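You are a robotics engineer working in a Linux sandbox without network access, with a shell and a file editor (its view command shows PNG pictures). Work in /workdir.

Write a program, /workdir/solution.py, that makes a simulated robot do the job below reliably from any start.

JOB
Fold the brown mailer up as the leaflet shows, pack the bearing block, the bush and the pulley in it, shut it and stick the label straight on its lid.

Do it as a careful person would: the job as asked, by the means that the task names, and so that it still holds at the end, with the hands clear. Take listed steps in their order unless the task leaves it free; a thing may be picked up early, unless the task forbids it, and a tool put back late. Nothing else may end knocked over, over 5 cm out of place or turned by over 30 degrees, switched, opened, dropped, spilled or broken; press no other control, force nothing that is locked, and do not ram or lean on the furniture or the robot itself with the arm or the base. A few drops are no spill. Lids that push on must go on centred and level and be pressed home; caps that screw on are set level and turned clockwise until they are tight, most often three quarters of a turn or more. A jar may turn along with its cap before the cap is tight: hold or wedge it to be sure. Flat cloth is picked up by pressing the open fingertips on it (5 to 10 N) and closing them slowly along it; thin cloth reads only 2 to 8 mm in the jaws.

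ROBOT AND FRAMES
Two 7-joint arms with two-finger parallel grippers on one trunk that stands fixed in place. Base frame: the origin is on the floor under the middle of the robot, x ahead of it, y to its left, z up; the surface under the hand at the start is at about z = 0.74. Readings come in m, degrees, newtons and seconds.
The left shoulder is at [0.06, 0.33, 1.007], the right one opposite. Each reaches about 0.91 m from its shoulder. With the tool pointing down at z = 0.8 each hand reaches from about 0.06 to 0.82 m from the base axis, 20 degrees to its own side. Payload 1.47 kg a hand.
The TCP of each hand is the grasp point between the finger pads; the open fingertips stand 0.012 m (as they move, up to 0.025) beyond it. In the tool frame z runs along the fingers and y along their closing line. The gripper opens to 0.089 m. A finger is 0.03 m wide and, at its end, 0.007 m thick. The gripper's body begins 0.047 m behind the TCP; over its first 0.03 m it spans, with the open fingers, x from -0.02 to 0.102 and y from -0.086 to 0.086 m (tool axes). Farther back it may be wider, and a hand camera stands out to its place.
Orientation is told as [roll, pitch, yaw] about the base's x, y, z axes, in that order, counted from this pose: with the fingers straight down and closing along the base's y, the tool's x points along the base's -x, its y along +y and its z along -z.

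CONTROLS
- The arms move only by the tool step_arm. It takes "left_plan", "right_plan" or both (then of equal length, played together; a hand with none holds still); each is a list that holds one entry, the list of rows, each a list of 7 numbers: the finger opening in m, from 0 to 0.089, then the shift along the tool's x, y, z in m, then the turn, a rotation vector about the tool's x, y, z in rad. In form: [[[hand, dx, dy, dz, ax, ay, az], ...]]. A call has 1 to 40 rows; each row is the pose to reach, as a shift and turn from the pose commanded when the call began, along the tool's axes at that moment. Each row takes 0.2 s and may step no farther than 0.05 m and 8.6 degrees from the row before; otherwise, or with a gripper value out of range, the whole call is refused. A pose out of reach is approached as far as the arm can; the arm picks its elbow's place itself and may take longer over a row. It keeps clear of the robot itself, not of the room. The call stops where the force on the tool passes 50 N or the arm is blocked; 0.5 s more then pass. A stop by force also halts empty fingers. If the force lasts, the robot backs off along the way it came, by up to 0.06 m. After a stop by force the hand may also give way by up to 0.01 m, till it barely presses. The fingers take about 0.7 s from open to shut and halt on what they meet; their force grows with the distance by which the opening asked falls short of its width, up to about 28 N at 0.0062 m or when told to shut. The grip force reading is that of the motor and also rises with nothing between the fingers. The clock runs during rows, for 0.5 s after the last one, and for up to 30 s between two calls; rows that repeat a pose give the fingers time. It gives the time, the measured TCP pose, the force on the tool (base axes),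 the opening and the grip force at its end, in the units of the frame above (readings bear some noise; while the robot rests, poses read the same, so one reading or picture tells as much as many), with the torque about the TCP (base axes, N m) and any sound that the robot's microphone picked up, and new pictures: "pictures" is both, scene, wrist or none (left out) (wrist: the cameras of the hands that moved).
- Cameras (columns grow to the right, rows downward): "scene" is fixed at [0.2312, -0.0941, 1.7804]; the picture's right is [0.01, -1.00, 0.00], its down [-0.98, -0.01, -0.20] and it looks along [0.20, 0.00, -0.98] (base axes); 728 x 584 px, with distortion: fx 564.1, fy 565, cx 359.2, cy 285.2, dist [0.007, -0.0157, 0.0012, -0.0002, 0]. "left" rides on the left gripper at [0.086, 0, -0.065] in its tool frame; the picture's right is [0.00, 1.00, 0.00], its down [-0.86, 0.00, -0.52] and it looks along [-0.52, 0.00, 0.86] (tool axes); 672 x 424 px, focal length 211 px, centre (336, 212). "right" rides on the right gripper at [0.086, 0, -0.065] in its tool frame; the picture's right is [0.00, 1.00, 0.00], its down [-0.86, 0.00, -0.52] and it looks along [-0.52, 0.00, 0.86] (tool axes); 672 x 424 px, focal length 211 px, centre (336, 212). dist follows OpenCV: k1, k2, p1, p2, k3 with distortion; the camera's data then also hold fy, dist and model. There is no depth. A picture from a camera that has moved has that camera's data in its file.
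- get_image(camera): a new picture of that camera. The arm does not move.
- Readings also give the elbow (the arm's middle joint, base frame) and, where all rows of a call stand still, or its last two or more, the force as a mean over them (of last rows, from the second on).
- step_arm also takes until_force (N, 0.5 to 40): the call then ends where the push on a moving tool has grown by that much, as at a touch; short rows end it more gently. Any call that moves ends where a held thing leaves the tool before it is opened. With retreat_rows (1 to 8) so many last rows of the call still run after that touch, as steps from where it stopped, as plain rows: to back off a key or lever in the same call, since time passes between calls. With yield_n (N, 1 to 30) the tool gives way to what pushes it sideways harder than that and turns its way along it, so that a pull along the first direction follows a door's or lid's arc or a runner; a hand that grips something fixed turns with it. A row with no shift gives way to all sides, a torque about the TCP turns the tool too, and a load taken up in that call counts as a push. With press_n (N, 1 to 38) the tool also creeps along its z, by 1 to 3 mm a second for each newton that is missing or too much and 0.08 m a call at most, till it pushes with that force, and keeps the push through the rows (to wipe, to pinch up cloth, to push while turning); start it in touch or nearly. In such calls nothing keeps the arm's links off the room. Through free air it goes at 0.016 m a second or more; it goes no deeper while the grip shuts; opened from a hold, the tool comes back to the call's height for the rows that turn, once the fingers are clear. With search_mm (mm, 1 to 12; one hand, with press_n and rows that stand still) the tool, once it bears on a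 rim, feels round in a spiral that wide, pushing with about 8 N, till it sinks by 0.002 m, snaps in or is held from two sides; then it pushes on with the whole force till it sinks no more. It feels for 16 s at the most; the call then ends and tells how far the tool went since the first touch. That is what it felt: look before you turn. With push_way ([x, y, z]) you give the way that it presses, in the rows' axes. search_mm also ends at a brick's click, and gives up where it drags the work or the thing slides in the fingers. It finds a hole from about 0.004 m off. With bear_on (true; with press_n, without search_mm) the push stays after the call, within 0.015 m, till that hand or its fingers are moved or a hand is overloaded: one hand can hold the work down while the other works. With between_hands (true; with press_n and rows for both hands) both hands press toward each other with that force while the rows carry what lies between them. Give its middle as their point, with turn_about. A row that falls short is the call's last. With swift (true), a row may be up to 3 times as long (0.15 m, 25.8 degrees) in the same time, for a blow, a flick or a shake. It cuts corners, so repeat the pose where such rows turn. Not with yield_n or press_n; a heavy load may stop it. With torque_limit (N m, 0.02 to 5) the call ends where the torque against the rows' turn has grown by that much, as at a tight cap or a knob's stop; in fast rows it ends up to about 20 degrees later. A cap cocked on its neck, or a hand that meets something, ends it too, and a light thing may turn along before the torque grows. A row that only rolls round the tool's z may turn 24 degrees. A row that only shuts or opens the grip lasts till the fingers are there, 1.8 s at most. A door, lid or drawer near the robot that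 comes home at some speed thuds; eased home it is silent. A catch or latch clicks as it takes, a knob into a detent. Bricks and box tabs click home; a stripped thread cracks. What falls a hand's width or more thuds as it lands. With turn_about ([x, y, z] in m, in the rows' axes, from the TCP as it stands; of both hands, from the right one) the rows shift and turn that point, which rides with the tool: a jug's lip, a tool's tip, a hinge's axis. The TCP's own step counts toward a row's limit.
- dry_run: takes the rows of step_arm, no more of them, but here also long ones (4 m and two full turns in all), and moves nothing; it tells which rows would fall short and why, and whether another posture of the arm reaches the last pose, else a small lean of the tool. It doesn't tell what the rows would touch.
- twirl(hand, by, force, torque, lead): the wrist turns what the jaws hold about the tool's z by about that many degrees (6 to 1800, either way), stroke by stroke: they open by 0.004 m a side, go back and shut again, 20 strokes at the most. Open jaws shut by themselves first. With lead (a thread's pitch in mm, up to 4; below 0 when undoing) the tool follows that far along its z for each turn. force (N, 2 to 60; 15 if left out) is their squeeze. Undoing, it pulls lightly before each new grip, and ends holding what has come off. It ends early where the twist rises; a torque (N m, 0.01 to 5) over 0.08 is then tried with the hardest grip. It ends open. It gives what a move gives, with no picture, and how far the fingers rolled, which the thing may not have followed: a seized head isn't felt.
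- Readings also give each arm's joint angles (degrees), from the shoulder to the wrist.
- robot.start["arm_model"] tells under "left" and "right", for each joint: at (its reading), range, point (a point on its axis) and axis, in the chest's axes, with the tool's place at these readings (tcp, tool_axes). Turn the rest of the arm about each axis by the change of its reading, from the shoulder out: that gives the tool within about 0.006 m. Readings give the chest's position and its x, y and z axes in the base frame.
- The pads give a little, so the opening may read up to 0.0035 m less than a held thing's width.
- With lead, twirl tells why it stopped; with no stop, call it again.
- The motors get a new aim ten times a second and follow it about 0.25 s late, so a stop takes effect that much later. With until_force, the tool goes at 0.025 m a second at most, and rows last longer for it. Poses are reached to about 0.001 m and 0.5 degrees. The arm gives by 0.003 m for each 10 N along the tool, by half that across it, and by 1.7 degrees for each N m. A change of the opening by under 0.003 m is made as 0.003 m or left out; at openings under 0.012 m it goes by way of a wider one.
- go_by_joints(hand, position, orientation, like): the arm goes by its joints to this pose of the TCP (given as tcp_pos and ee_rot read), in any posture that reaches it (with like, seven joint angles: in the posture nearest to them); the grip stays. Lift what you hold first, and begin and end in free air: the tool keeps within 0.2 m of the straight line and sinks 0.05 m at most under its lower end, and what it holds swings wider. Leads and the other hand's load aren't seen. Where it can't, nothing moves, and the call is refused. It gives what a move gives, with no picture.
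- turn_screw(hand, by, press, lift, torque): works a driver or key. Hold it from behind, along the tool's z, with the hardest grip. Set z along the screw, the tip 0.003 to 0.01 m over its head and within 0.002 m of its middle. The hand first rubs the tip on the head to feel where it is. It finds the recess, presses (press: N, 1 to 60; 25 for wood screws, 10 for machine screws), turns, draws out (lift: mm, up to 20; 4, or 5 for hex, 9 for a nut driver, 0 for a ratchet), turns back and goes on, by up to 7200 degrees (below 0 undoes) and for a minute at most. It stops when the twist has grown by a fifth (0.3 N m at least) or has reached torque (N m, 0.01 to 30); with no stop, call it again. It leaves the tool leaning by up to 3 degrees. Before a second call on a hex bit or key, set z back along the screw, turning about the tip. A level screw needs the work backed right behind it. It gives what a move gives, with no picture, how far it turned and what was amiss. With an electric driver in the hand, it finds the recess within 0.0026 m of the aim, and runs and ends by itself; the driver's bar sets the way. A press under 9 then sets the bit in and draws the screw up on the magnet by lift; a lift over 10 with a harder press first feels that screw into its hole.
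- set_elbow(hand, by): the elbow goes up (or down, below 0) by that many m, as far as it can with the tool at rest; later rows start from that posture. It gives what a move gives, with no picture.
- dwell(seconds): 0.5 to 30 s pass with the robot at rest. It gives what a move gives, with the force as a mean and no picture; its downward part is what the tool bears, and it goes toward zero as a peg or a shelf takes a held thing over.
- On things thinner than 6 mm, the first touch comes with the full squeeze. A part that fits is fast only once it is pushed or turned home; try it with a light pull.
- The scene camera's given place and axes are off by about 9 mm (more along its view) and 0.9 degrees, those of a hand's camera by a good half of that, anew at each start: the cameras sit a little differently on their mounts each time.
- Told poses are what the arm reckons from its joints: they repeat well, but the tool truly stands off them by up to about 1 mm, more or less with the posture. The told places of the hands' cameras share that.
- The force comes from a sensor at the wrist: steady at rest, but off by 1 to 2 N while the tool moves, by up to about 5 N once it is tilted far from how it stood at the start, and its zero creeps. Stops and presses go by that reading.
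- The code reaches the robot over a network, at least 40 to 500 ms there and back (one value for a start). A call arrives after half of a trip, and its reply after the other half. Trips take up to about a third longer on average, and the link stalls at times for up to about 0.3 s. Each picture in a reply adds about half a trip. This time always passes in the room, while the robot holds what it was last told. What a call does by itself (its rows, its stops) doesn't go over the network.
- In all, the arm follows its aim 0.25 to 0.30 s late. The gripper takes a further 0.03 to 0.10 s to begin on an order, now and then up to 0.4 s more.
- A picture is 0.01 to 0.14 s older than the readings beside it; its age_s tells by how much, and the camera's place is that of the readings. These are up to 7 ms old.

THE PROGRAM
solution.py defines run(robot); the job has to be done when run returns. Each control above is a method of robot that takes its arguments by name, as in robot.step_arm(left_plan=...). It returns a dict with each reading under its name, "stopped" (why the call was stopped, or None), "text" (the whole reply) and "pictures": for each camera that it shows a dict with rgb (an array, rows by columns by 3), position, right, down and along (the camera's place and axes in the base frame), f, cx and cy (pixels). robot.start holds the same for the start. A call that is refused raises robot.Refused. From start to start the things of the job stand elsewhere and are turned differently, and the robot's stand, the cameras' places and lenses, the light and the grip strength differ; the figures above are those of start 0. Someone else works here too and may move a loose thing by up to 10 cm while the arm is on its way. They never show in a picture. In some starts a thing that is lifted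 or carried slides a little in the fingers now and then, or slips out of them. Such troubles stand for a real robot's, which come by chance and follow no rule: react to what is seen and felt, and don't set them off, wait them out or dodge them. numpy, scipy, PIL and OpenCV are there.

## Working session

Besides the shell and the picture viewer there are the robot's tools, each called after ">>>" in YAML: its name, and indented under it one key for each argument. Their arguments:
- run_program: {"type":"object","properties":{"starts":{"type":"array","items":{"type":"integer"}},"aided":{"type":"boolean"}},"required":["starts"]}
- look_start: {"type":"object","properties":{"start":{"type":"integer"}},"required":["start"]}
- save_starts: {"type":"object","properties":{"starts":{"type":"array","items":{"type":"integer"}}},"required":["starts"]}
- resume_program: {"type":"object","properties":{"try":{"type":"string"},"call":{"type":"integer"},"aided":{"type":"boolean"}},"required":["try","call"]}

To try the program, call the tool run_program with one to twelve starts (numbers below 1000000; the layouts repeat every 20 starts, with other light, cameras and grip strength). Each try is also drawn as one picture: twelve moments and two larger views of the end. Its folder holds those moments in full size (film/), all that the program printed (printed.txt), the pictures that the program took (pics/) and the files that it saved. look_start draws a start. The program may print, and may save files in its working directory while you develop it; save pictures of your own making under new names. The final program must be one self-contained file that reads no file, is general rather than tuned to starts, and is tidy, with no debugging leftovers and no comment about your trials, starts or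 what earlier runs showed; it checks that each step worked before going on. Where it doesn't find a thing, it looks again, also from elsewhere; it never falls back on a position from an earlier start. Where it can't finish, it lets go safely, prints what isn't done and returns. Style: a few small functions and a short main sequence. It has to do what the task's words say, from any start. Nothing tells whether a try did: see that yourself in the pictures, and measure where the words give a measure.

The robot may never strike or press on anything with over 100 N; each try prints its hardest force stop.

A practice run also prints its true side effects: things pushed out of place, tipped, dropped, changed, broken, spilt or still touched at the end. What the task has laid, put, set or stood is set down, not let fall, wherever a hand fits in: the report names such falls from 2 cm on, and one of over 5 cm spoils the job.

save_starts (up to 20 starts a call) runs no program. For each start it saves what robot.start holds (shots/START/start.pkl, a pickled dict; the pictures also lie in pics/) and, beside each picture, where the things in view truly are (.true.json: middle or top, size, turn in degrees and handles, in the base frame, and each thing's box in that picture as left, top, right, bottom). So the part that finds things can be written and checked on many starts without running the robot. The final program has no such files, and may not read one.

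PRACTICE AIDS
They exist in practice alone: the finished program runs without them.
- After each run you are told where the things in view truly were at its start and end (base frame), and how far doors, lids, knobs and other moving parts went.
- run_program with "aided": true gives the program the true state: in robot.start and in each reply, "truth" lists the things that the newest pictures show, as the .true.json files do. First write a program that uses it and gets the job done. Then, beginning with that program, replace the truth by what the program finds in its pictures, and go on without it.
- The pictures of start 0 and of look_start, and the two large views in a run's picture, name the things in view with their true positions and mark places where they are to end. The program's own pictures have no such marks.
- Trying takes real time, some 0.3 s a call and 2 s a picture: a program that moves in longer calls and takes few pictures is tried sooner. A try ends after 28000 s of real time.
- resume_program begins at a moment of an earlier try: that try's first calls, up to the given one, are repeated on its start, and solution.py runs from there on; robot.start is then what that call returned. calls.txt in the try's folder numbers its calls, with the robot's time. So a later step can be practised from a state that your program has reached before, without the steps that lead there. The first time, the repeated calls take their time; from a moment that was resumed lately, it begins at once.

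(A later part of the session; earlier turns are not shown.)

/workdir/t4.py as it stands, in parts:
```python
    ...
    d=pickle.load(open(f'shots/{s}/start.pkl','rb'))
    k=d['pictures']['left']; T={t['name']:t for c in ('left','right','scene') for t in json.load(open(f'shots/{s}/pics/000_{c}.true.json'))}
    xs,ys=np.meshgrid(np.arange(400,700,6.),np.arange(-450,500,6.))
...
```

View /workdir/pics/a.png

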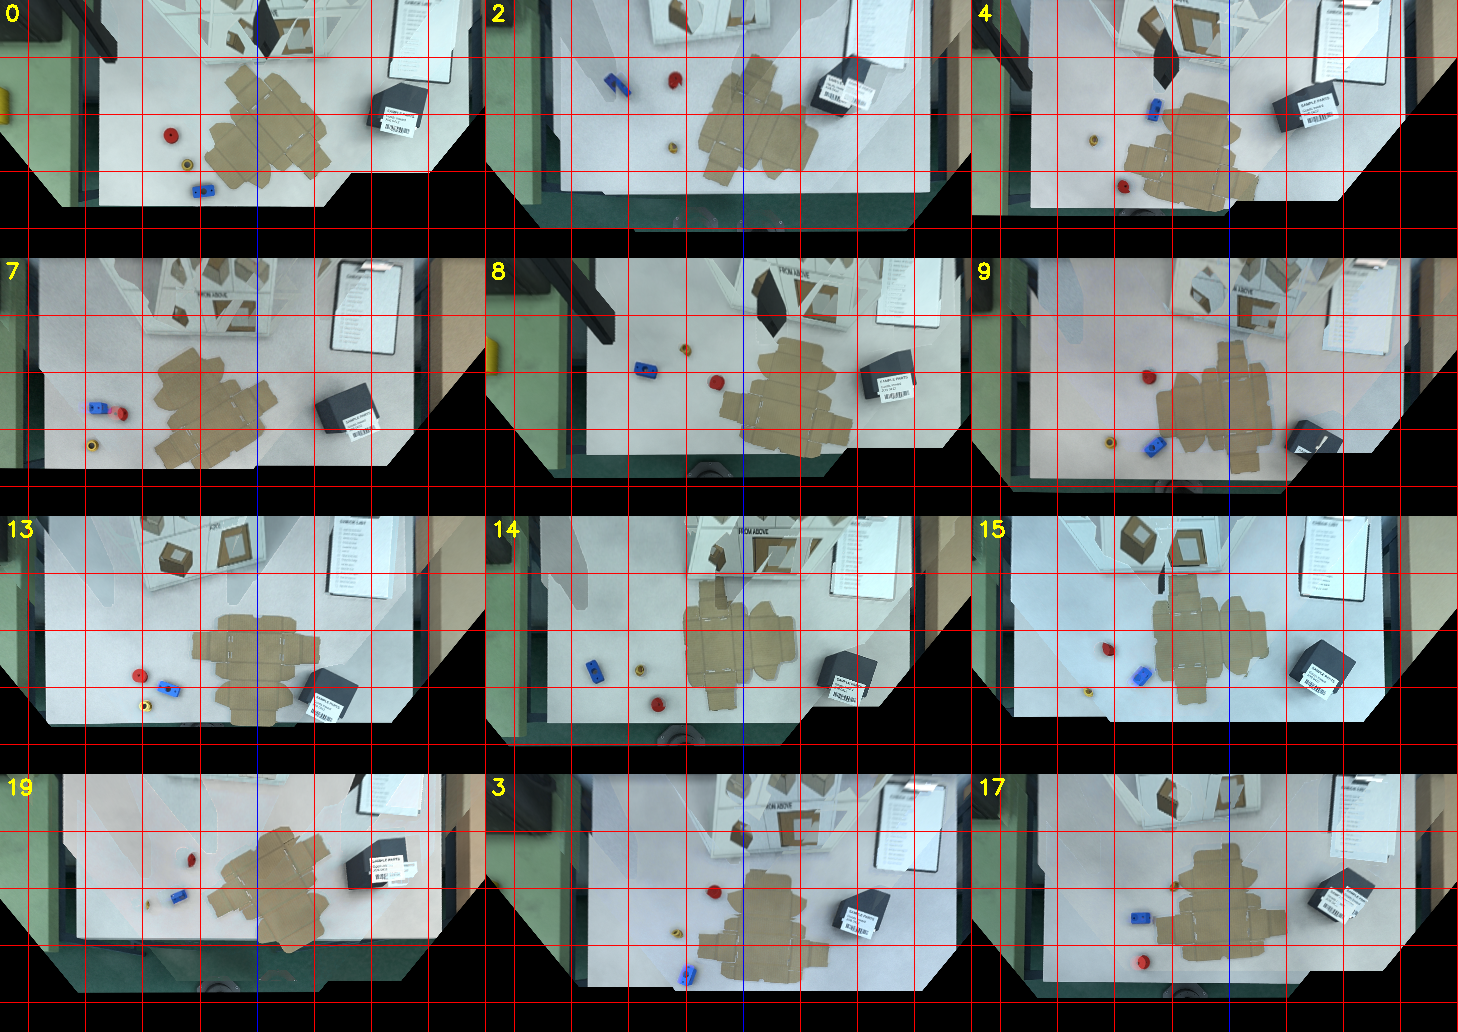

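```bash
cd /workdir && sed -i "s/for t in json.load(open(f'shots\/{s}\/pics\/000_{c}.true.json'))}/for t in json.load(open(f'shots\/{s}\/pics\/000_{c}.true.json'))['things']}/" t4.py && python3 t4.py
```

```text
0 [193. 209. 208.] card [0.75 0.68 0.53] [0.1  0.23] brass [0.74 0.62 0.29] [0.18 0.72] table rb [-0.16 -0.    0.01]
1 [142. 161. 166.] card [0.8  0.71 0.56] [0.11 0.23] brass [0.56 0.41 0.12] [0.29 1.08] table rb [-0.2   0.    0.02]
2 [189. 209. 218.] card [0.73 0.66 0.52] [0.1  0.23] brass [0.69 0.55 0.24] [0.23 0.77] table rb [-0.13 -0.    0.02]
3 [179. 195. 202.] card [0.78 0.7  0.55] [0.1  0.23] brass [0.7  0.58 0.29] [0.17 0.66] table rb [-0.17  0.    0.02]
4 [189. 199. 202.] card [0.76 0.69 0.54] [0.1  0.23] brass [0.72 0.58 0.27] [0.2  0.71] table rb [-0.17 -0.01  0.02]
5 [163. 172. 166.] card [0.79 0.71 0.55] [0.1  0.24] brass [0.62 0.47 0.15] [0.27 1.  ] table rb [-0.16 -0.01  0.02]
6 [193. 211. 214.] card [0.84 0.76 0.6 ] [0.1  0.22] brass [0.66 0.5  0.2 ] [0.25 0.84] table rb [-0.14 -0.    0.04]
7 [169. 175. 174.] card [0.83 0.74 0.58] [0.11 0.23] brass [0.81 0.66 0.28] [0.2  0.79] table rb [-0.16 -0.01  0.02]
8 [174. 190. 190.] card [0.79 0.71 0.55] [0.1  0.24] brass [0.57 0.45 0.19] [0.22 0.78] table rb [-0.16 -0.    0.02]
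9 [175. 180. 177.] card [0.77 0.69 0.54] [0.1  0.23] brass [0.8  0.64 0.27] [0.21 0.78] table rb [-0.16 -0.    0.01]
10 [191. 214. 223.] card [0.77 0.7  0.55] [0.1  0.22] brass [0.59 0.45 0.16] [0.26 0.9 ] table rb [-0.17 -0.    0.03]
11 [237. 251. 245.] card [0.74 0.66 0.52] [0.1  0.23] brass [0.79 0.66 0.29] [0.18 0.75] table rb [-0.14  0.01  0.03]
12 [199. 218. 217.] card [0.82 0.74 0.6 ] [0.09 0.21] brass [0.62 0.47 0.18] [0.26 0.87] table rb [-0.16 -0.01  0.02]
13 [194. 212. 218.] card [0.76 0.68 0.54] [0.1  0.23] brass [0.75 0.64 0.29] [0.16 0.72] table rb [-0.15 -0.    0.01]
14 [177. 200. 200.] card [0.78 0.71 0.56] [0.1  0.23] brass [0.62 0.49 0.21] [0.22 0.77] table rb [-0.17 -0.    0.01]
15 [173. 200. 210.] card [0.75 0.68 0.53] [0.1  0.24] brass [0.65 0.52 0.21] [0.2  0.84] table rb [-0.18 -0.    0.02]
16 [158. 173. 167.] card [0.71 0.64 0.5 ] [0.1  0.23] brass [0.57 0.44 0.14] [0.24 1.  ] table rb [-0.16 -0.01  0.01]
17 [162. 180. 188.] card [0.79 0.71 0.56] [0.1  0.23] brass [0.57 0.44 0.17] [0.24 0.83] table rb [-0.17 -0.01  0.01]
18 [215. 233. 222.] card [0.83 0.75 0.6 ] [0.1  0.22] brass [0.56 0.46 0.19] [0.19 0.8 ] table rb [-0.17 -0.01  0.02]
19 [190. 209. 214.] card [0.56 0.51 0.41] [0.08 0.2 ] brass [0.64 0.49 0.19] [0.24 0.86] table rb [-0.14 -0.01  0.01]
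[158.03 172.38 165.68]
front [0.54 0.45 0.33] [0.17 0.3 ]
floor [0.52 0.46 0.36] [0.11 0.24]
back [0.33 0.29 0.21] [0.12 0.29]
lid [0.48 0.42 0.32] [0.12 0.25]
side [0.34 0.31 0.22] [0.11 0.3 ]
finger [0.17 0.18 0.17] [-0.05  0.01]
floorgreen [0.26 0.41 0.4 ] [-0.42  0.04]
feeder [0.28 0.33 0.37] [-0.12 -0.11]
```

```bash
cd /workdir && for r in 054 059 060 061 062; do echo "== $r"; sed -n '/^def run/,$p' runs/${r}_start16/solution.py | cut -c1-200; done; grep -h -B1 -A1 heard runs/063_start16/printed.txt | cut -c1-170; python3 - <<'EOF'
import pickle
d=pickle.load(open('/workdir/shots/0/start.pkl','rb')); print([k for k in d])
EOF
```

```text
== 054
def run(robot):
    rig = Rig(robot); L, R = rig.left, rig.right
    box = peek(rig, 'right', 'start')
    R.go(R.shifted(z=40))
    unload(L, 110)
    L.go(box.stance(L, 200, -20, 130, AHEAD))
    hold(R, box, 35, 0, AHEAD, (8, 0), 20, 30)
    box = peek(rig, 'right', 'held')
    L.go(box.stance(L, 200, -60, 110, OUTWARD, (30, 0)))
    fold_ear(L, box, -1, 150)
    fold_ear(L, box, 1, 150)
    L.go(box.stance(L, 240, 0, 100, AHEAD))
    box = peek(rig, 'right', 'held')
    lift_flap(L, box)
    L.go(box.stance(L, 150, 0, 130, OUTWARD))
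    draw_walls(L, box)
    R.ease(120)
    box = peek(rig, 'right', 'before roll')
    roll_side(R, box)
== 059
def run(robot):
    rig = Rig(robot); L, R = rig.left, rig.right
    box = peek(rig, 'left', 'start')
    seat_side(L, box)
== 060
def run(robot):
    rig = Rig(robot); L, R = rig.left, rig.right
    box = peek(rig, 'left', 'start')
    draw_walls(R, box)
    box = peek(rig, 'left', 'start')
    seat_side(L, box)
    peek(rig, 'scene', '')
== 061
def run(robot):
    rig = Rig(robot); L, R = rig.left, rig.right
    box = peek(rig, 'left', 'start')
    seat_side(L, box)
== 062
def run(robot):
    rig = Rig(robot); L, R = rig.left, rig.right
    box = peek(rig, 'left', 'start'); hand = L
    def stance(x, z, y=18, lean=32, force=0, out=101):
        return box.stance(hand, (x + out) / 2, y, z, AHEAD, (0, -lean), out - x) - np.r_[hand.give(vec(0, 0, force)), 0, 0, 0, 0]
    for tag, ways in (('close', [stance(92, 15, out=98.5)]), ('press', [stance(92, 12, force=8, out=98.5)]), ('press', [stance(92, 10, force=16, out=98.5)]), ('press', [stance(92, 8, force=26, out=98.
        hand.go(*ways, step=6, rest=2)
        felt(hand, box, tag); peek(hand.rig, hand.name, '')
    hand.go(stance(80, 16, out=110), rest=3)
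    peek(hand.rig, hand.name, 'opened')
 t=326 box [475.  43.] 105.0 tilt 0 | bw=88 fw=88 lbe=90 lfe=90 liw=117 llw=-1 low=90 lwt=63 rfe=90 riw=89 row=90 rwt=91
  >> t=328 heard: click, click
   press: tip [95.4 17.2] 17.3 err [-2.8 -9.4 17.6] F [ 0.7 -1.6] 29.3 op 9.6
['stopped', 'text', 'time', 'left_tcp_pos', 'left_ee_rot', 'left_force', 'left_torque', 'left_opening', 'left_gripper_force', 'left_joint angles', 'left_elbow', 'right_tcp_pos', 'right_ee_rot', 'right_force', 'right_torque', 'right_opening', 'right_gripper_force', 'right_joint angles', 'right_elbow', 'chest position', 'chest axes', 'pictures', 'arm_model']
```

```bash
cd /workdir && for r in 055 056 057 058; do echo "== $r"; sed -n '/^def run/,$p' runs/${r}_start16/solution.py | cut -c1-160; done; cut -c1-175 runs/063_start16/printed.txt | grep -v "^ t=" | cut -c1-140; grep "^ t=" runs/063_start16/printed.txt | sed 's/.*|//' | grep -o "liw=[0-9]*\|low=[0-9]*\|lwt=[0-9]*" | tr '\n' ' '
```

```text
== 055
def run(robot):
    rig = Rig(robot); L, R = rig.left, rig.right
    box = peek(rig, 'right', 'start')
    R.stance[:3] -= R.give(R.force())
    lift_flap(L, box)
    R.ease(130)
    R.go(box.stance(R, 150, 0, 130, AHEAD), box.stance(R, 150, 0, 130, OUTWARD))
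    draw_walls(R, box)
    box = peek(rig, 'left', 'before roll')
== 056
def run(robot):
    rig = Rig(robot); L, R = rig.left, rig.right
    box = peek(rig, 'right', 'start')
    lift_flap(L, box)
    unload(R, 130)
    R.go(box.stance(R, 150, 0, 130, AHEAD), box.stance(R, 150, 0, 130, OUTWARD))
    draw_walls(R, box)
    box = peek(rig, 'left', 'before roll')
    roll_side(L, box)
== 057
def run(robot):
    rig = Rig(robot); L, R = rig.left, rig.right
    box = peek(rig, 'right', 'start')
    lift_flap(L, box)
    unload(R, 130)
    R.go(box.stance(R, 150, 0, 130, AHEAD), box.stance(R, 150, 0, 130, OUTWARD))
    draw_walls(R, box)
    box = peek(rig, 'left', 'before roll')
    roll_side(L, box)
== 058
def run(robot):
    rig = Rig(robot); L, R = rig.left, rig.right
    box = peek(rig, 'right', 'start')
    lift_flap(L, box)
    roll_side(L, box)
    unload(R, 130)
    R.go(box.stance(R, 150, 0, 130, AHEAD), box.stance(R, 150, 0, 130, OUTWARD))
    box = peek(rig, 'left', 'before trick')
    draw_walls(R, box)
    seat_side(L, box)
['stopped', 'text', 'time', 'left_tcp_pos', 'left_ee_rot', 'left_force', 'left_mean force', 'left_torque', 'left_opening', 'left_gripper_for
start t=278 box [475.  44.] 105.0 tilt 0 | bw=88 fw=91 lbe=78 lfe=78 liw=17 llw=-2 low=6 lwt=5 rfe=90 riw=88 row=90 rwt=91
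   hold: tip [95.6 15.5] 18.4 err [-2.2 -5.2  9.4] F [ 1.7 -0.7] 20.2 op 9.6
start t=286 box [475.  44.] 105.0 tilt 0 | bw=87 fw=91 liw=17 llw=-2 lwt=5 lid=1 rbe=90 rfe=90 riw=89 row=90 rwt=91
   bite: tip [215.4   0.2] 2.8 err [ 6.3  0.8 -1. ] F [6.9 0.4] 1.4 op 25.7
   pried: tip [184.2   1.6] 52.3 err [ 0.5  0.7 -0.5] F [2.  0.6] 0.8 op 24.8
   raised: tip [158.6   0.2] 84.9 err [0.1 0.2 0.1] F [1.7 0.5] -1.0 op 35.6
   raised: tip [109.5   0.2] 113.4 err [-0.1  0.2  0.4] F [1.4 0.7] 0.4 op 35.6
   raised: tip [47.8  1.1] 112.2 err [0.1 1.1 0.8] F [0.8 0.1] 1.0 op 35.6
   rolled: tip [81.1  1. ] 37.8 err [-0.2  1.   0.8] F [0.2 0.1] 1.1 op 41.9
   lean: tip [87.5 17.5] 28.2 err [-2.  -0.5  2.3] F [-1.9 -3.8] 2.7 op 25.1
   press: tip [85.9 15.2] 16.8 err [ -2.7 -11.8  17.8] F [ 0.9 -2.7] 28.7 op 37.3
   ease: tip [95.1 18.6] 23.1 err [-0.1  0.6  0.1] F [ 1.9 -0.4] -0.3 op 9.2
  >> t=328 heard: click, click
   press: tip [95.4 17.2] 17.3 err [-2.8 -9.4 17.6] F [ 0.7 -1.6] 29.3 op 9.6
   relax: tip [94.9 16.5] 15.6 err [ -3.3 -10.1  16.9] F [-0.6 -0.7] 26.2 op 11.2
liw=34 low=22 lwt=16 liw=33 low=55 lwt=15 liw=31 lwt=13 liw=116 low=89 lwt=17 liw=135 low=90 lwt=23 liw=85 low=89 lwt=82 liw=117 low=90 lwt=63 liw=95 low=90 lwt=86 liw=92 low=90 lwt=88 
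```

```bash
cd /workdir && ls -la . src dev && cat mk2.sh && cat src/a_head.py src/b_motion.py
```

```text
.:
total 104
drwxr-xr-x  9 agent agent  4096 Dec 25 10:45 .
drwxr-xr-x 22 root  root   4096 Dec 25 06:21 ..
drwxr-xr-x  2 agent agent  4096 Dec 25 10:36 __pycache__
drwxr-xr-x  2 agent agent  4096 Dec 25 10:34 dev
-rw-r--r--  1 agent agent   953 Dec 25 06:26 geo.py
-rwxr-xr-x  1 agent agent    94 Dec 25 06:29 mk.sh
-rwxr-xr-x  1 agent agent   126 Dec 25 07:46 mk2.sh
-rw-r--r--  1 agent agent   656 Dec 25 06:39 mont.py
drwxr-xr-x  2 agent agent  4096 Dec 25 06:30 pics
-rw-r--r--  1 agent agent   630 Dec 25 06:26 rect.py
drwxr-xr-x 70 agent agent  4096 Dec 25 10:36 runs
drwxr-xr-x 22 agent agent  4096 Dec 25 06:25 shots
-rw-r--r--  1 agent agent 27594 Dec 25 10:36 solution.py
drwxr-xr-x  2 agent agent  4096 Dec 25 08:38 src
drwxr-xr-x  3 agent agent  4096 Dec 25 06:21 start0
-rw-r--r--  1 agent agent  1202 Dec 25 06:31 t1.py
-rw-r--r--  1 agent agent   910 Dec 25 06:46 t2.py
-rw-r--r--  1 agent agent   899 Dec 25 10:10 t3.py
-rw-r--r--  1 agent agent  1961 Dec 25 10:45 t4.py
-rw-r--r--  1 agent agent   998 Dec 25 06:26 tab.py

dev:
total 104
drwxr-xr-x 2 agent agent 4096 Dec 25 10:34 .
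drwxr-xr-x 9 agent agent 4096 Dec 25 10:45 ..
-rw-r--r-- 1 agent agent 1634 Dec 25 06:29 e1.py
-rw-r--r-- 1 agent agent  808 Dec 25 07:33 e10.py
-rw-r--r-- 1 agent agent 2193 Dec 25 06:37 e2.py
-rw-r--r-- 1 agent agent 1567 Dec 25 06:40 e3.py
-rw-r--r-- 1 agent agent 1309 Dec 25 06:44 e4.py
-rw-r--r-- 1 agent agent 2280 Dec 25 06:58 e5.py
-rw-r--r-- 1 agent agent 1555 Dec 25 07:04 e5b.py
-rw-r--r-- 1 agent agent 1334 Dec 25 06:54 e6.py
-rw-r--r-- 1 agent agent 1389 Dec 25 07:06 e7.py
-rw-r--r-- 1 agent agent 2403 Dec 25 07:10 e8.py
-rw-r--r-- 1 agent agent 2138 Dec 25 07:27 e9.py
-rw-r--r-- 1 agent agent 1192 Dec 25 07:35 gripview.py
-rw-r--r-- 1 agent agent 2186 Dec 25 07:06 kin.py
-rw-r--r-- 1 agent agent 4432 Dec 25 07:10 lib0.py
-rw-r--r-- 1 agent agent 3791 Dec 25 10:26 lid.py
-rw-r--r-- 1 agent agent 1765 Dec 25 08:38 m1.py
-rw-r--r-- 1 agent agent  707 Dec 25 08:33 m2.py
-rw-r--r-- 1 agent agent  454 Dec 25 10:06 m3.py
-rw-r--r-- 1 agent agent 1204 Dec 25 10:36 m4.py
-rw-r--r-- 1 agent agent 1575 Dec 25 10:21 pack.py
-rw-r--r-- 1 agent agent  848 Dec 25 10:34 rectlib.py
-rw-r--r-- 1 agent agent 3685 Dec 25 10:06 side.py
-rw-r--r-- 1 agent agent 2151 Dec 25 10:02 trace.py

src:
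total 32
drwxr-xr-x 2 agent agent 4096 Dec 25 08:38 .
drwxr-xr-x 9 agent agent 4096 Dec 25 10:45 ..
-rw-r--r-- 1 agent agent 1164 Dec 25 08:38 a_head.py
-rw-r--r-- 1 agent agent 8299 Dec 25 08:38 b_motion.py
-rw-r--r-- 1 agent agent 2047 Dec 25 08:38 d_place.py
-rw-r--r-- 1 agent agent 3678 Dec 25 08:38 e_fold.py
#!/bin/bash
cd /workdir; cat src/*.py dev/trace.py "$@" > solution.py; python3 -m py_compile solution.py && echo ok; date +%T
"""Fold a cardboard mailer, pack three parts in it, shut it and label it.

Lengths are in mm and angles in degrees. The mailer's frame has its origin on the table under the
middle of the base panel, x along the box and y toward the lid. A stance is seven numbers: the
place of the fingertips, the turn of the hand, its lean along x and y, and the finger opening.
"""
import re

import cv2
import numpy as np
from scipy.optimize import least_squares
from scipy.spatial.transform import Rotation

TABLE = 740.0
REACH = 695.0  # of a wrist from its shoulder
OUTWARD, AHEAD, INWARD = 0.0, -90.0, -180.0  # where the hand's camera stands out
DOWN = np.diag([-1.0, 1.0, -1.0])


class Trouble(Exception):
    """A step did not work."""


def vec(*values):
    return np.array(values, float)


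def heading(angle):
    return vec(np.cos(np.radians(angle)), np.sin(np.radians(angle)))


def rotation(axis, angle):
    return cv2.Rodrigues(np.radians(angle) * np.asarray(axis, float))[0]


def turned(xy, angle):
    return np.asarray(xy, float) @ rotation((0, 0, 1), angle)[:2, :2].T


def wrap(angle, period=360.0):
    return (angle + period / 2) % period - period / 2


# ---------------------------------------------------------------- moving the arms

def tip_length(opening):
    """How far the fingertips stand beyond the TCP."""
    return np.sqrt(55.0 ** 2 - (opening / 2 - 8.9) ** 2) - 29.77


def tool_pose(stance):
    """TCP and tool axes of a stance in the base frame."""
    axes = rotation((-stance[5], stance[4], 0), 1) @ rotation((0, 0, 1), stance[3]) @ DOWN
    return stance[:3] - axes[:, 2] * tip_length(stance[6]), axes


def natural_joints(side, stance):
    """Joint angles of an unswung posture that comes near a stance."""
    tcp, axes = tool_pose(stance)
    wrist = tcp - 250 * axes[:, 2] - vec(60, -330 * side, 0)
    bearing = np.degrees(np.arctan2(wrist[1], wrist[0]))
    return [side * bearing, 0, 0, 115, 0, 65, np.clip(side * (bearing - stance[3]) - 180, -170, 170)]


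def row_count(change, step):
    """How many rows a change of stance takes."""
    lean = np.hypot(*change[4:6])
    shift = np.linalg.norm(change[:3]) + 0.45 * lean + 0.3 * abs(change[6])
    only_rolls = np.abs(np.delete(change, 3)).max() < 1e-6
    return int(max(shift / step, np.hypot(change[3], lean) / (23 if only_rolls else 8.2)) - 1e-6) + 1


class Hand:
    def __init__(self, rig, name):
        self.rig, self.name = rig, name
        self.side = 1 if name == 'right' else -1
        self.shoulder = vec(60, -330 * self.side)
        turn = -self.side * (rig.reply[name + '_joint angles'][6] + 180)
        self.stance = vec(0, 0, 0, turn, 0, 0, np.clip(self.opening(), 0, 89))
        self.zero = np.zeros(3)
        self.resync()

    def measured(self):
        reply = self.rig.reply
        axes = Rotation.from_euler('xyz', reply[self.name + '_ee_rot'], degrees=True).as_matrix() @ DOWN
        back = -axes[:, 2]
        lean = back[:2] / np.sinc(np.arccos(min(back[2], 1)) / np.pi) * 180 / np.pi
        flat = rotation((lean[1], -lean[0], 0), 1) @ axes @ DOWN
        turn = self.stance[3] + wrap(np.degrees(np.arctan2(flat[1, 0], flat[0, 0])) - self.stance[3])
        tip = 1000 * vec(*reply[self.name + '_tcp_pos']) - back * tip_length(self.stance[6])
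        return np.r_[tip, turn, lean, self.stance[6]]

    def resync(self):
        self.stance = self.measured()

    def force(self):
        reply = self.rig.reply
        return vec(*reply.get(self.name + '_mean force', reply[self.name + '_force'])) - self.zero

    def opening(self):
        return 1000 * self.rig.reply[self.name + '_opening']

    def shifted(self, x=0, y=0, z=0, opening=None):
        stance = self.stance + vec(x, y, z, 0, 0, 0, 0)
        stance[6] = stance[6] if opening is None else opening
        return stance

    def rows(self, ways, step=45.0):
        """Rows along stances; a way is a stance, or a stance with the longest step toward it."""
        rows, last = [], self.stance
        for way in ways:
            goal, longest = way if isinstance(way, tuple) else (way, step)
            rows += list(np.linspace(last, goal, row_count(goal - last, longest) + 1)[1:])
            last = goal
        return rows

    def go(self, *ways, step=45.0, rest=0, **options):
        rows = self.rows(ways, step)
        return self.rig.play({self: rows + [(rows or [self.stance])[-1]] * rest}, **options)

    def jump(self, stance):
        """Go by the joints, which also brings the arm back to an unswung posture."""
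        tcp, axes = tool_pose(np.r_[stance[:6], self.stance[6]])
        self.rig.reply = self.rig.robot.go_by_joints(
            hand=self.name, position=(tcp / 1000).tolist(),
            orientation=Rotation.from_matrix(axes @ DOWN).as_euler('xyz', degrees=True).tolist(),
            like=[float(q) for q in natural_joints(self.side, stance)])
        self.stance = np.r_[stance[:6], self.stance[6]]

    def give(self, force):
        """How far the arm yields to a force on the fingertips."""
        reach = self.stance[:2] - self.shoulder
        axes = rotation((0, 0, 1), np.degrees(np.arctan2(reach[1], reach[0])))
        far = np.linalg.norm(reach) / 500
        return axes @ vec((0.68, 0, 0.36 * far), (0, 0.7 * far ** 2, 0), (0.36 * far, 0, 0.68 * far)) @ axes.T @ force

    def tare(self):
        self.zero = self.zero + self.force()

    def bear(self, force, within):
        """Lean on what the fingertips touch until it pushes back with this force."""
        for _ in range(4):
            missing = force - self.force()
            if np.linalg.norm(missing) < within:
                return
            self.go(self.shifted(*-self.give(missing)), step=4, rest=2)

    def ease(self, height):
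        """Take the load off and rise."""
        touch = np.r_[self.measured()[:3], self.stance[3:]]
        self.go((touch, 10), touch + vec(0, 0, height, 0, 0, 0, 0))


class Rig:
    def __init__(self, robot):
        self.robot, self.reply = robot, robot.start
        self.hands = self.left, self.right = Hand(self, 'left'), Hand(self, 'right')

    def other(self, hand):
        return self.left if hand is self.right else self.right

    def together(self, ways, **options):
        """Move both hands in step; a way is their stances with the longest step toward them."""
        plans = {hand: [hand.stance] for hand in self.hands}
        for stances, step in ways:
            count = max(row_count(stances[hand] - plans[hand][-1], step) for hand in self.hands)
            for hand, rows in plans.items():
                rows += list(np.linspace(rows[-1], stances[hand], count + 1)[1:])
        return self.play({hand: rows[1:] for hand, rows in plans.items()}, **options)

    def play(self, plans, **options):
        """Play rows for one hand or both. Tells whether the call ended at a touch."""
        length = max(len(rows) for rows in plans.values())
        plans = {hand: rows + (rows or [hand.stance])[-1:] * (length - len(rows)) for hand, rows in plans.items()}
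        done = 0
        while done < length:
            call = {}
            for hand, rows in plans.items():
                tcp, axes = tool_pose(hand.stance)
                call[hand.name + '_plan'] = [[
                    [row[6] / 1000, *(axes.T @ (pose[0] - tcp) / 1000), *Rotation.from_matrix(axes.T @ pose[1]).as_rotvec()]
                    for row, pose in ((row, tool_pose(row)) for row in rows[done:done + 40])]]
            call = {key: np.array(plan).tolist() for key, plan in call.items()}
            self.reply = self.robot.step_arm(**call, **options)
            stopped = self.reply['stopped'] or ''
            short = 'out of reach' in self.reply['text']
            found = re.search(r'row (\d+)', self.reply['text']) if stopped or short else None
            done = done + int(found.group(1)) if found else min(done + 40, length)
            for hand, rows in plans.items():
                hand.stance = rows[done - 1].copy()
                if stopped or short:
                    hand.resync()
            trace(self, plans, options)
            if short:
                raise Trouble('a pose is out of reach')
            if 'held thing left' in stopped:
                done -= 1
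            elif stopped and 'until_force' in options and 'limit' not in stopped:
                return True
            elif stopped:
                raise Trouble('the arm was stopped: ' + stopped)
        return False


class Frame:
    """A place and a turn on the table. For a hand, x counts toward that hand's own side."""

    def __init__(self, x, y, yaw):
        self.origin, self.yaw = vec(x, y), yaw

    def point(self, x, y, z=0.0):
        return np.r_[self.origin + turned((x, y), self.yaw), TABLE + z]

    def direction(self, hand, x, y):
        return np.r_[turned((-hand.side * x, y), self.yaw), 0]

    def stance(self, hand, x, y, z, turn, lean=(0, 0), opening=0):
        """The stance whose lowest fingertip corner is at height z; far out, the hand leans to get there."""
        stance = np.r_[self.point(-hand.side * x, y, z), wrap(self.yaw - 90) - hand.side * (270 + turn),
                       self.direction(hand, *lean)[:2], opening]
        reach = stance[:2] + 4.3 * stance[4:6] - hand.shoulder
        stance[4:6] -= reach * max(0.0, 1 - REACH / np.linalg.norm(reach)) / 4.3
        stance[2] += np.abs(tool_pose(stance)[1][2, :2]) @ (15, 7 + opening / 2)
        return stance
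```

```bash
cd /workdir && cat src/d_place.py src/e_fold.py dev/trace.py dev/m1.py
```

```text
# ---------------------------------------------------------------- bringing the blank into place

HUB = (0.0, 37.0)  # middle of the smallest circle round the blank


def course(box, goal, pivot):
    """Small steps that take the blank to the pivot, turn it there and take it on to the goal."""
    turn = wrap(goal.yaw - box.yaw)
    marks = [np.r_[box.point(*HUB)[:2], 0]] + [np.r_[pivot, 0], np.r_[pivot, turn]] * int(abs(turn) > 6)
    marks.append(np.r_[goal.point(*HUB)[:2], turn])
    steps = [marks[0]]
    for start, end in zip(marks, marks[1:]):
        steps += list(np.linspace(start, end, int(np.linalg.norm((end - start) * (1, 1, 3)) / 18) + 2)[1:])
    return [Frame(*(step[:2] - turned(HUB, box.yaw + step[2])), box.yaw + step[2]) for step in steps]


def in_corners(rig, box, flip, slant, gap=0.0, z=0.0):
    """Stances with a closed hand in each of two opposite corners between an ear and a side flap."""
    frame = Frame(*box.origin, box.yaw + flip)
    return {hand: frame.stance(hand, 152.5 + gap, hand.side * slant * (71 + gap), z, AHEAD) for hand in rig.hands}


def shove(rig, box, goal, pivot):
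    """Slide the blank as far along its course as one grip of both hands allows."""
    steps = course(box, goal, pivot)

    def scope(grip):
        for count, step in enumerate(steps):
            left, right = in_corners(rig, step, *grip).values()
            if left[1] - right[1] < 115 or max(np.hypot(*left[4:6]), np.hypot(*right[4:6])) > 28:
                return count, 0
        return len(steps), left[1] - right[1]

    grip = max(((flip, slant) for flip in (0, 180) for slant in (-1, 1)), key=scope)
    steps = steps[:scope(grip)[0]]
    ways = [(in_corners(rig, box, *grip, gap, z), step) for gap, z, step in ((12, 90, 45), (12, 10, 45), (12, 0, 6), (0, 0, 6))]
    ways += [(in_corners(rig, step, *grip), 45) for step in steps + steps[-1:]]
    ways += [(in_corners(rig, steps[-1], *grip, gap, z), 45) for gap, z in ((6, 3), (6, 60))]
    rig.together([way for way in ways[:1]])
    rig.together(ways[1:])


# ---------------------------------------------------------------- folding

def hold(hand, box, x, y, turn, lean, opening, force, brace=(0, 0)):
    """Press the card down at a place, braced against the other hand's push."""
    hand.go(*[box.stance(hand, x, y, z, turn, lean, opening) for z in (100, 14)], rest=2)
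    hand.tare()
    hand.go(box.stance(hand, x, y, 2.5, turn, lean, opening), step=6)
    hand.bear(box.direction(hand, *brace) + vec(0, 0, force), 4)
    felt(hand, box, 'hold')


def pry(hand, box, edge, hinge, force, angle, turn, lean=(0, 0)):
    """Lift a flap off the table by the friction of the closed fingertips on its edge."""
    edge, hinge = vec(*edge, 0), vec(*hinge, 0)
    length = np.linalg.norm(edge - hinge)
    outward = (edge - hinge) / length

    def stance(lift, out=0.0, up=0.0):
        return box.stance(hand, *(hinge + (length * heading(lift)[0] + 7 + out) * outward
                                  + vec(0, 0, length * heading(lift)[1] + up)), turn, lean)

    def push(lift):
        return force * (heading(lift)[0] * box.direction(hand, *outward[:2]) + vec(0, 0, heading(lift)[1]))

    hand.go(stance(0, 7, 80), stance(0, 7, 10), rest=2)
    hand.tare()
    hand.go((stance(0, 7, -0.7), 6), (stance(0, 0, -0.7), 2.5))
    hand.bear(push(0) + vec(0, 0, 2), 0.12 * force + 0.5)
    felt(hand, box, 'bite')
    offset = hand.stance[:3] - stance(0)[:3] + hand.give(push(0))
    hand.go(*[stance(lift) + np.r_[offset - hand.give(push(lift)), 0, 0, 0, 0]
              for lift in np.linspace(0, angle, int(angle / 11) + 2)[1:]], step=49)
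    felt(hand, box, 'pried'); peek(hand.rig, hand.name, 'top')
    hand.go(stance(angle, 4, 4), stance(angle, 18, 10))


def swing(length, angle):
    """Fingertip place (outward from the hinge, height) that holds a wall at an angle."""
    cos, sin = heading(angle)
    if angle <= 90:
        return length * cos + 1.5 * sin + 13, max(2.0, length * sin - np.interp(angle, (45, 80), (30, 15)))
    proud = 1.5 + max(0.0, 6 * sin + 9 * cos)
    return (length - 15) * cos + proud * sin + 7, 1.5 + (length - 15) * sin - proud * cos


def sweep(hand, box, way, x, length, start, end, lean, dwell=2):
    """Swing the front (way -1) or back wall (way 1) up and over, and let it come back."""
    def stance(angle, out=0.0, up=0.0):
        reach, z = swing(length, angle)
        return box.stance(hand, x, way * (54 + reach + out), z + up, OUTWARD, lean)

    back = 0.6 * (end - 15) - 5
    hand.go(stance(start, 15, 70), stance(start, 15, 12), (stance(start, 8), 10),
            *[(stance(a), 30) for a in np.linspace(start, end, int((end - start) / 10) + 2)], rest=dwell)
    felt(hand, box, 'swept'); peek(hand.rig, hand.name, 'bent')
    hand.go(*[stance(a) for a in np.linspace(end, back, int((end - back) / 12) + 2)[1:]], stance(back, 15), stance(back, 15, 40), step=35)


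def fold_ear(hand, box, way, end=145):
    """Swing the ear of the front (way -1) or back wall (way 1) in, on the hand's own side."""
    def stance(angle, out=0.0, up=0.0):
        cos, sin = heading(angle)
        y = 62 - 36 * sin + 8 * np.clip(2 * cos, -1, 1) + out
        return box.stance(hand, 95 + 36 * cos + 14, way * y, 9 + up + 3 * sin, OUTWARD, (30, 0))

    aside = stance(0, 28) + np.r_[box.direction(hand, 15, 0), 0, 0, 0, 0]
    hand.go(aside + vec(0, 0, 75, 0, 0, 0, 0), aside + vec(0, 0, 10, 0, 0, 0, 0), stance(0, 28),
            *[stance(a) for a in np.linspace(0, end, 8)], step=25, rest=2)
    felt(hand, box, 'ear'); peek(hand.rig, hand.name, 'ear bent')
    hand.go(stance(110), stance(80), stance(80) + np.r_[box.direction(hand, 70, 0), 0, 0, 0, 0] + vec(0, 0, 50, 0, 0, 0, 0), step=30)
TRUTH = {}
VERBOSE = [0]
def note(o):
    for t in o.get('truth') or []: TRUTH[t['name']] = t
def trace(rig, plans, options):
    o = rig.reply; note(o)
    extra = [e for e in o['text'].split('chest axes')[1].split('\n')[1:] if e.strip() and not e.startswith(('pictures', 'truth', 'stops so far')) and 'joints allow' not in e and 'as much as was asked' not in e]
    if extra: print('  >> t=%.0f' % o['time'], ' | '.join(extra)[:220])
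    for h in plans:
        q = o[h.name + '_joint angles']
        if abs(q[6]) > 171 or abs(q[2]) > 70: print('  posture t=%.0f' % o['time'], h.name, np.round(q).astype(int).tolist())
def angles():
    short = lambda n: ''.join(w[0] for w in n.split()[2:]) if len(n.split()) > 3 else n.split()[2]
    last = max(t.get('stamp', 0) for t in TRUTH.values())
    return ' '.join('%s=%.0f' % (short(n), t['now']) for n, t in sorted(TRUTH.items()) if 'now' in t and abs(t['now']) > 0.7 and t.get('stamp', 0) == last)
def true_frame():
    m = TRUTH['brown mailer']; c = 1000 * vec(*m['centre'][:2]); y = [m['yaw']]
    for n, t in TRUTH.items():
        if n.endswith(('front wall', 'back wall', 'outer wall')) and t.get('stamp') == m.get('stamp'):
            y.append(m['yaw'] + wrap(np.degrees(np.arctan2(t['axis'][1], t['axis'][0])) - m['yaw'], 90))
    return Frame(*c, float(np.mean(y)))
def peek(rig, cam, tag=''):
    o = rig.robot.get_image(camera=cam)
    for t in o.get('truth') or []: t['stamp'] = rig.reply['time']
    note(o)
    if 'brown mailer' not in TRUTH: return None
    f = true_frame()
    if cam != 'scene' or tag: print('%s t=%.0f box %s %.1f tilt %s | %s' % (tag, rig.reply['time'], f.origin, f.yaw, TRUTH['brown mailer'].get('tilt'), angles()))
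    return f
def felt(hand, box, tag):
    m = hand.measured(); F = hand.force(); s = vec(-hand.side, 1)
    print('   %s: tip %s %.1f err %s F %s %.1f op %.1f' % (tag, (turned(m[:2] - box.origin, -box.yaw) * s).round(1), m[2] - TABLE, (np.r_[turned((m - hand.stance)[:2], -box.yaw) * s, (m - hand.stance)[2]]).round(1), (turned(F[:2], -box.yaw) * s).round(1), F[2], hand.opening()))
np.set_printoptions(precision=2, suppress=True, linewidth=170)
def stand_walls(rig, box, W, H):
    hold(H, box, -15, 90, OUTWARD, (8, 6), 16, 30, (0, 3))
    W.go(box.stance(W, 120, -130, 130, OUTWARD))
    box = peek(rig, W.name, 'held')
    pry(W, box, (32, -117), (32, 54), 8, 72, OUTWARD)
    W.go(box.stance(W, 150, -100, 190, OUTWARD))
    H.ease(90)
    hold(H, box, -8, 30, OUTWARD, (8, 5), 10, 35, (0, 7))
    box = peek(rig, W.name, 'held')
    pry(W, box, (32, -117), (32, -54), 15, 68, OUTWARD)
    sweep(W, box, -1, 72, 63, 20, 145, (12, 0))
    box = peek(rig, W.name, 'front done')
    W.go(box.stance(W, 200, -60, 130, OUTWARD), box.stance(W, 200, 200, 130, OUTWARD))
    H.ease(90)
    hold(H, box, 185, 0, OUTWARD, (8, 0), 40, 25)
    sweep(W, box, 1, 110, 158, 16, 150, (10, 0))
    W.go(box.stance(W, 240, 60, 190, OUTWARD))
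    box = peek(rig, W.name, 'back done')
    H.ease(110)
    H.go(box.stance(H, 185, -20, 130, AHEAD))
    return box
def run(robot):
    rig = Rig(robot); L, R = rig.left, rig.right; note(robot.start)
    box = true_frame(); goal = Frame(480, 25, 90)
    rig.together([({h: np.r_[h.stance[:3], -h.side * 180, h.stance[4:]] for h in rig.hands}, 45)])
    shove(rig, box, goal, (443, 25))
    box = peek(rig, 'right', 'shoved')
    rig.together([({h: box.stance(h, 200, -30, 150, OUTWARD) for h in rig.hands}, 45)])
    box = stand_walls(rig, box, R, L)
    hold(L, box, 45, 0, AHEAD, (8, 0), 20, 30)
    box = peek(rig, 'left', 'held')
    R.go(box.stance(R, 200, -60, 110, OUTWARD, (30, 0)))
    fold_ear(R, box, -1, 150); peek(rig, 'right', 'front ear')
    fold_ear(R, box, 1, 150); peek(rig, 'right', 'back ear')
    R.go(box.stance(R, 240, 0, 100, AHEAD))
    box = peek(rig, 'left', 'held')
    pry(R, box, (229.5, 0), (98.3, 0), 6, 62, AHEAD)
    peek(rig, 'right', 'pried')
```

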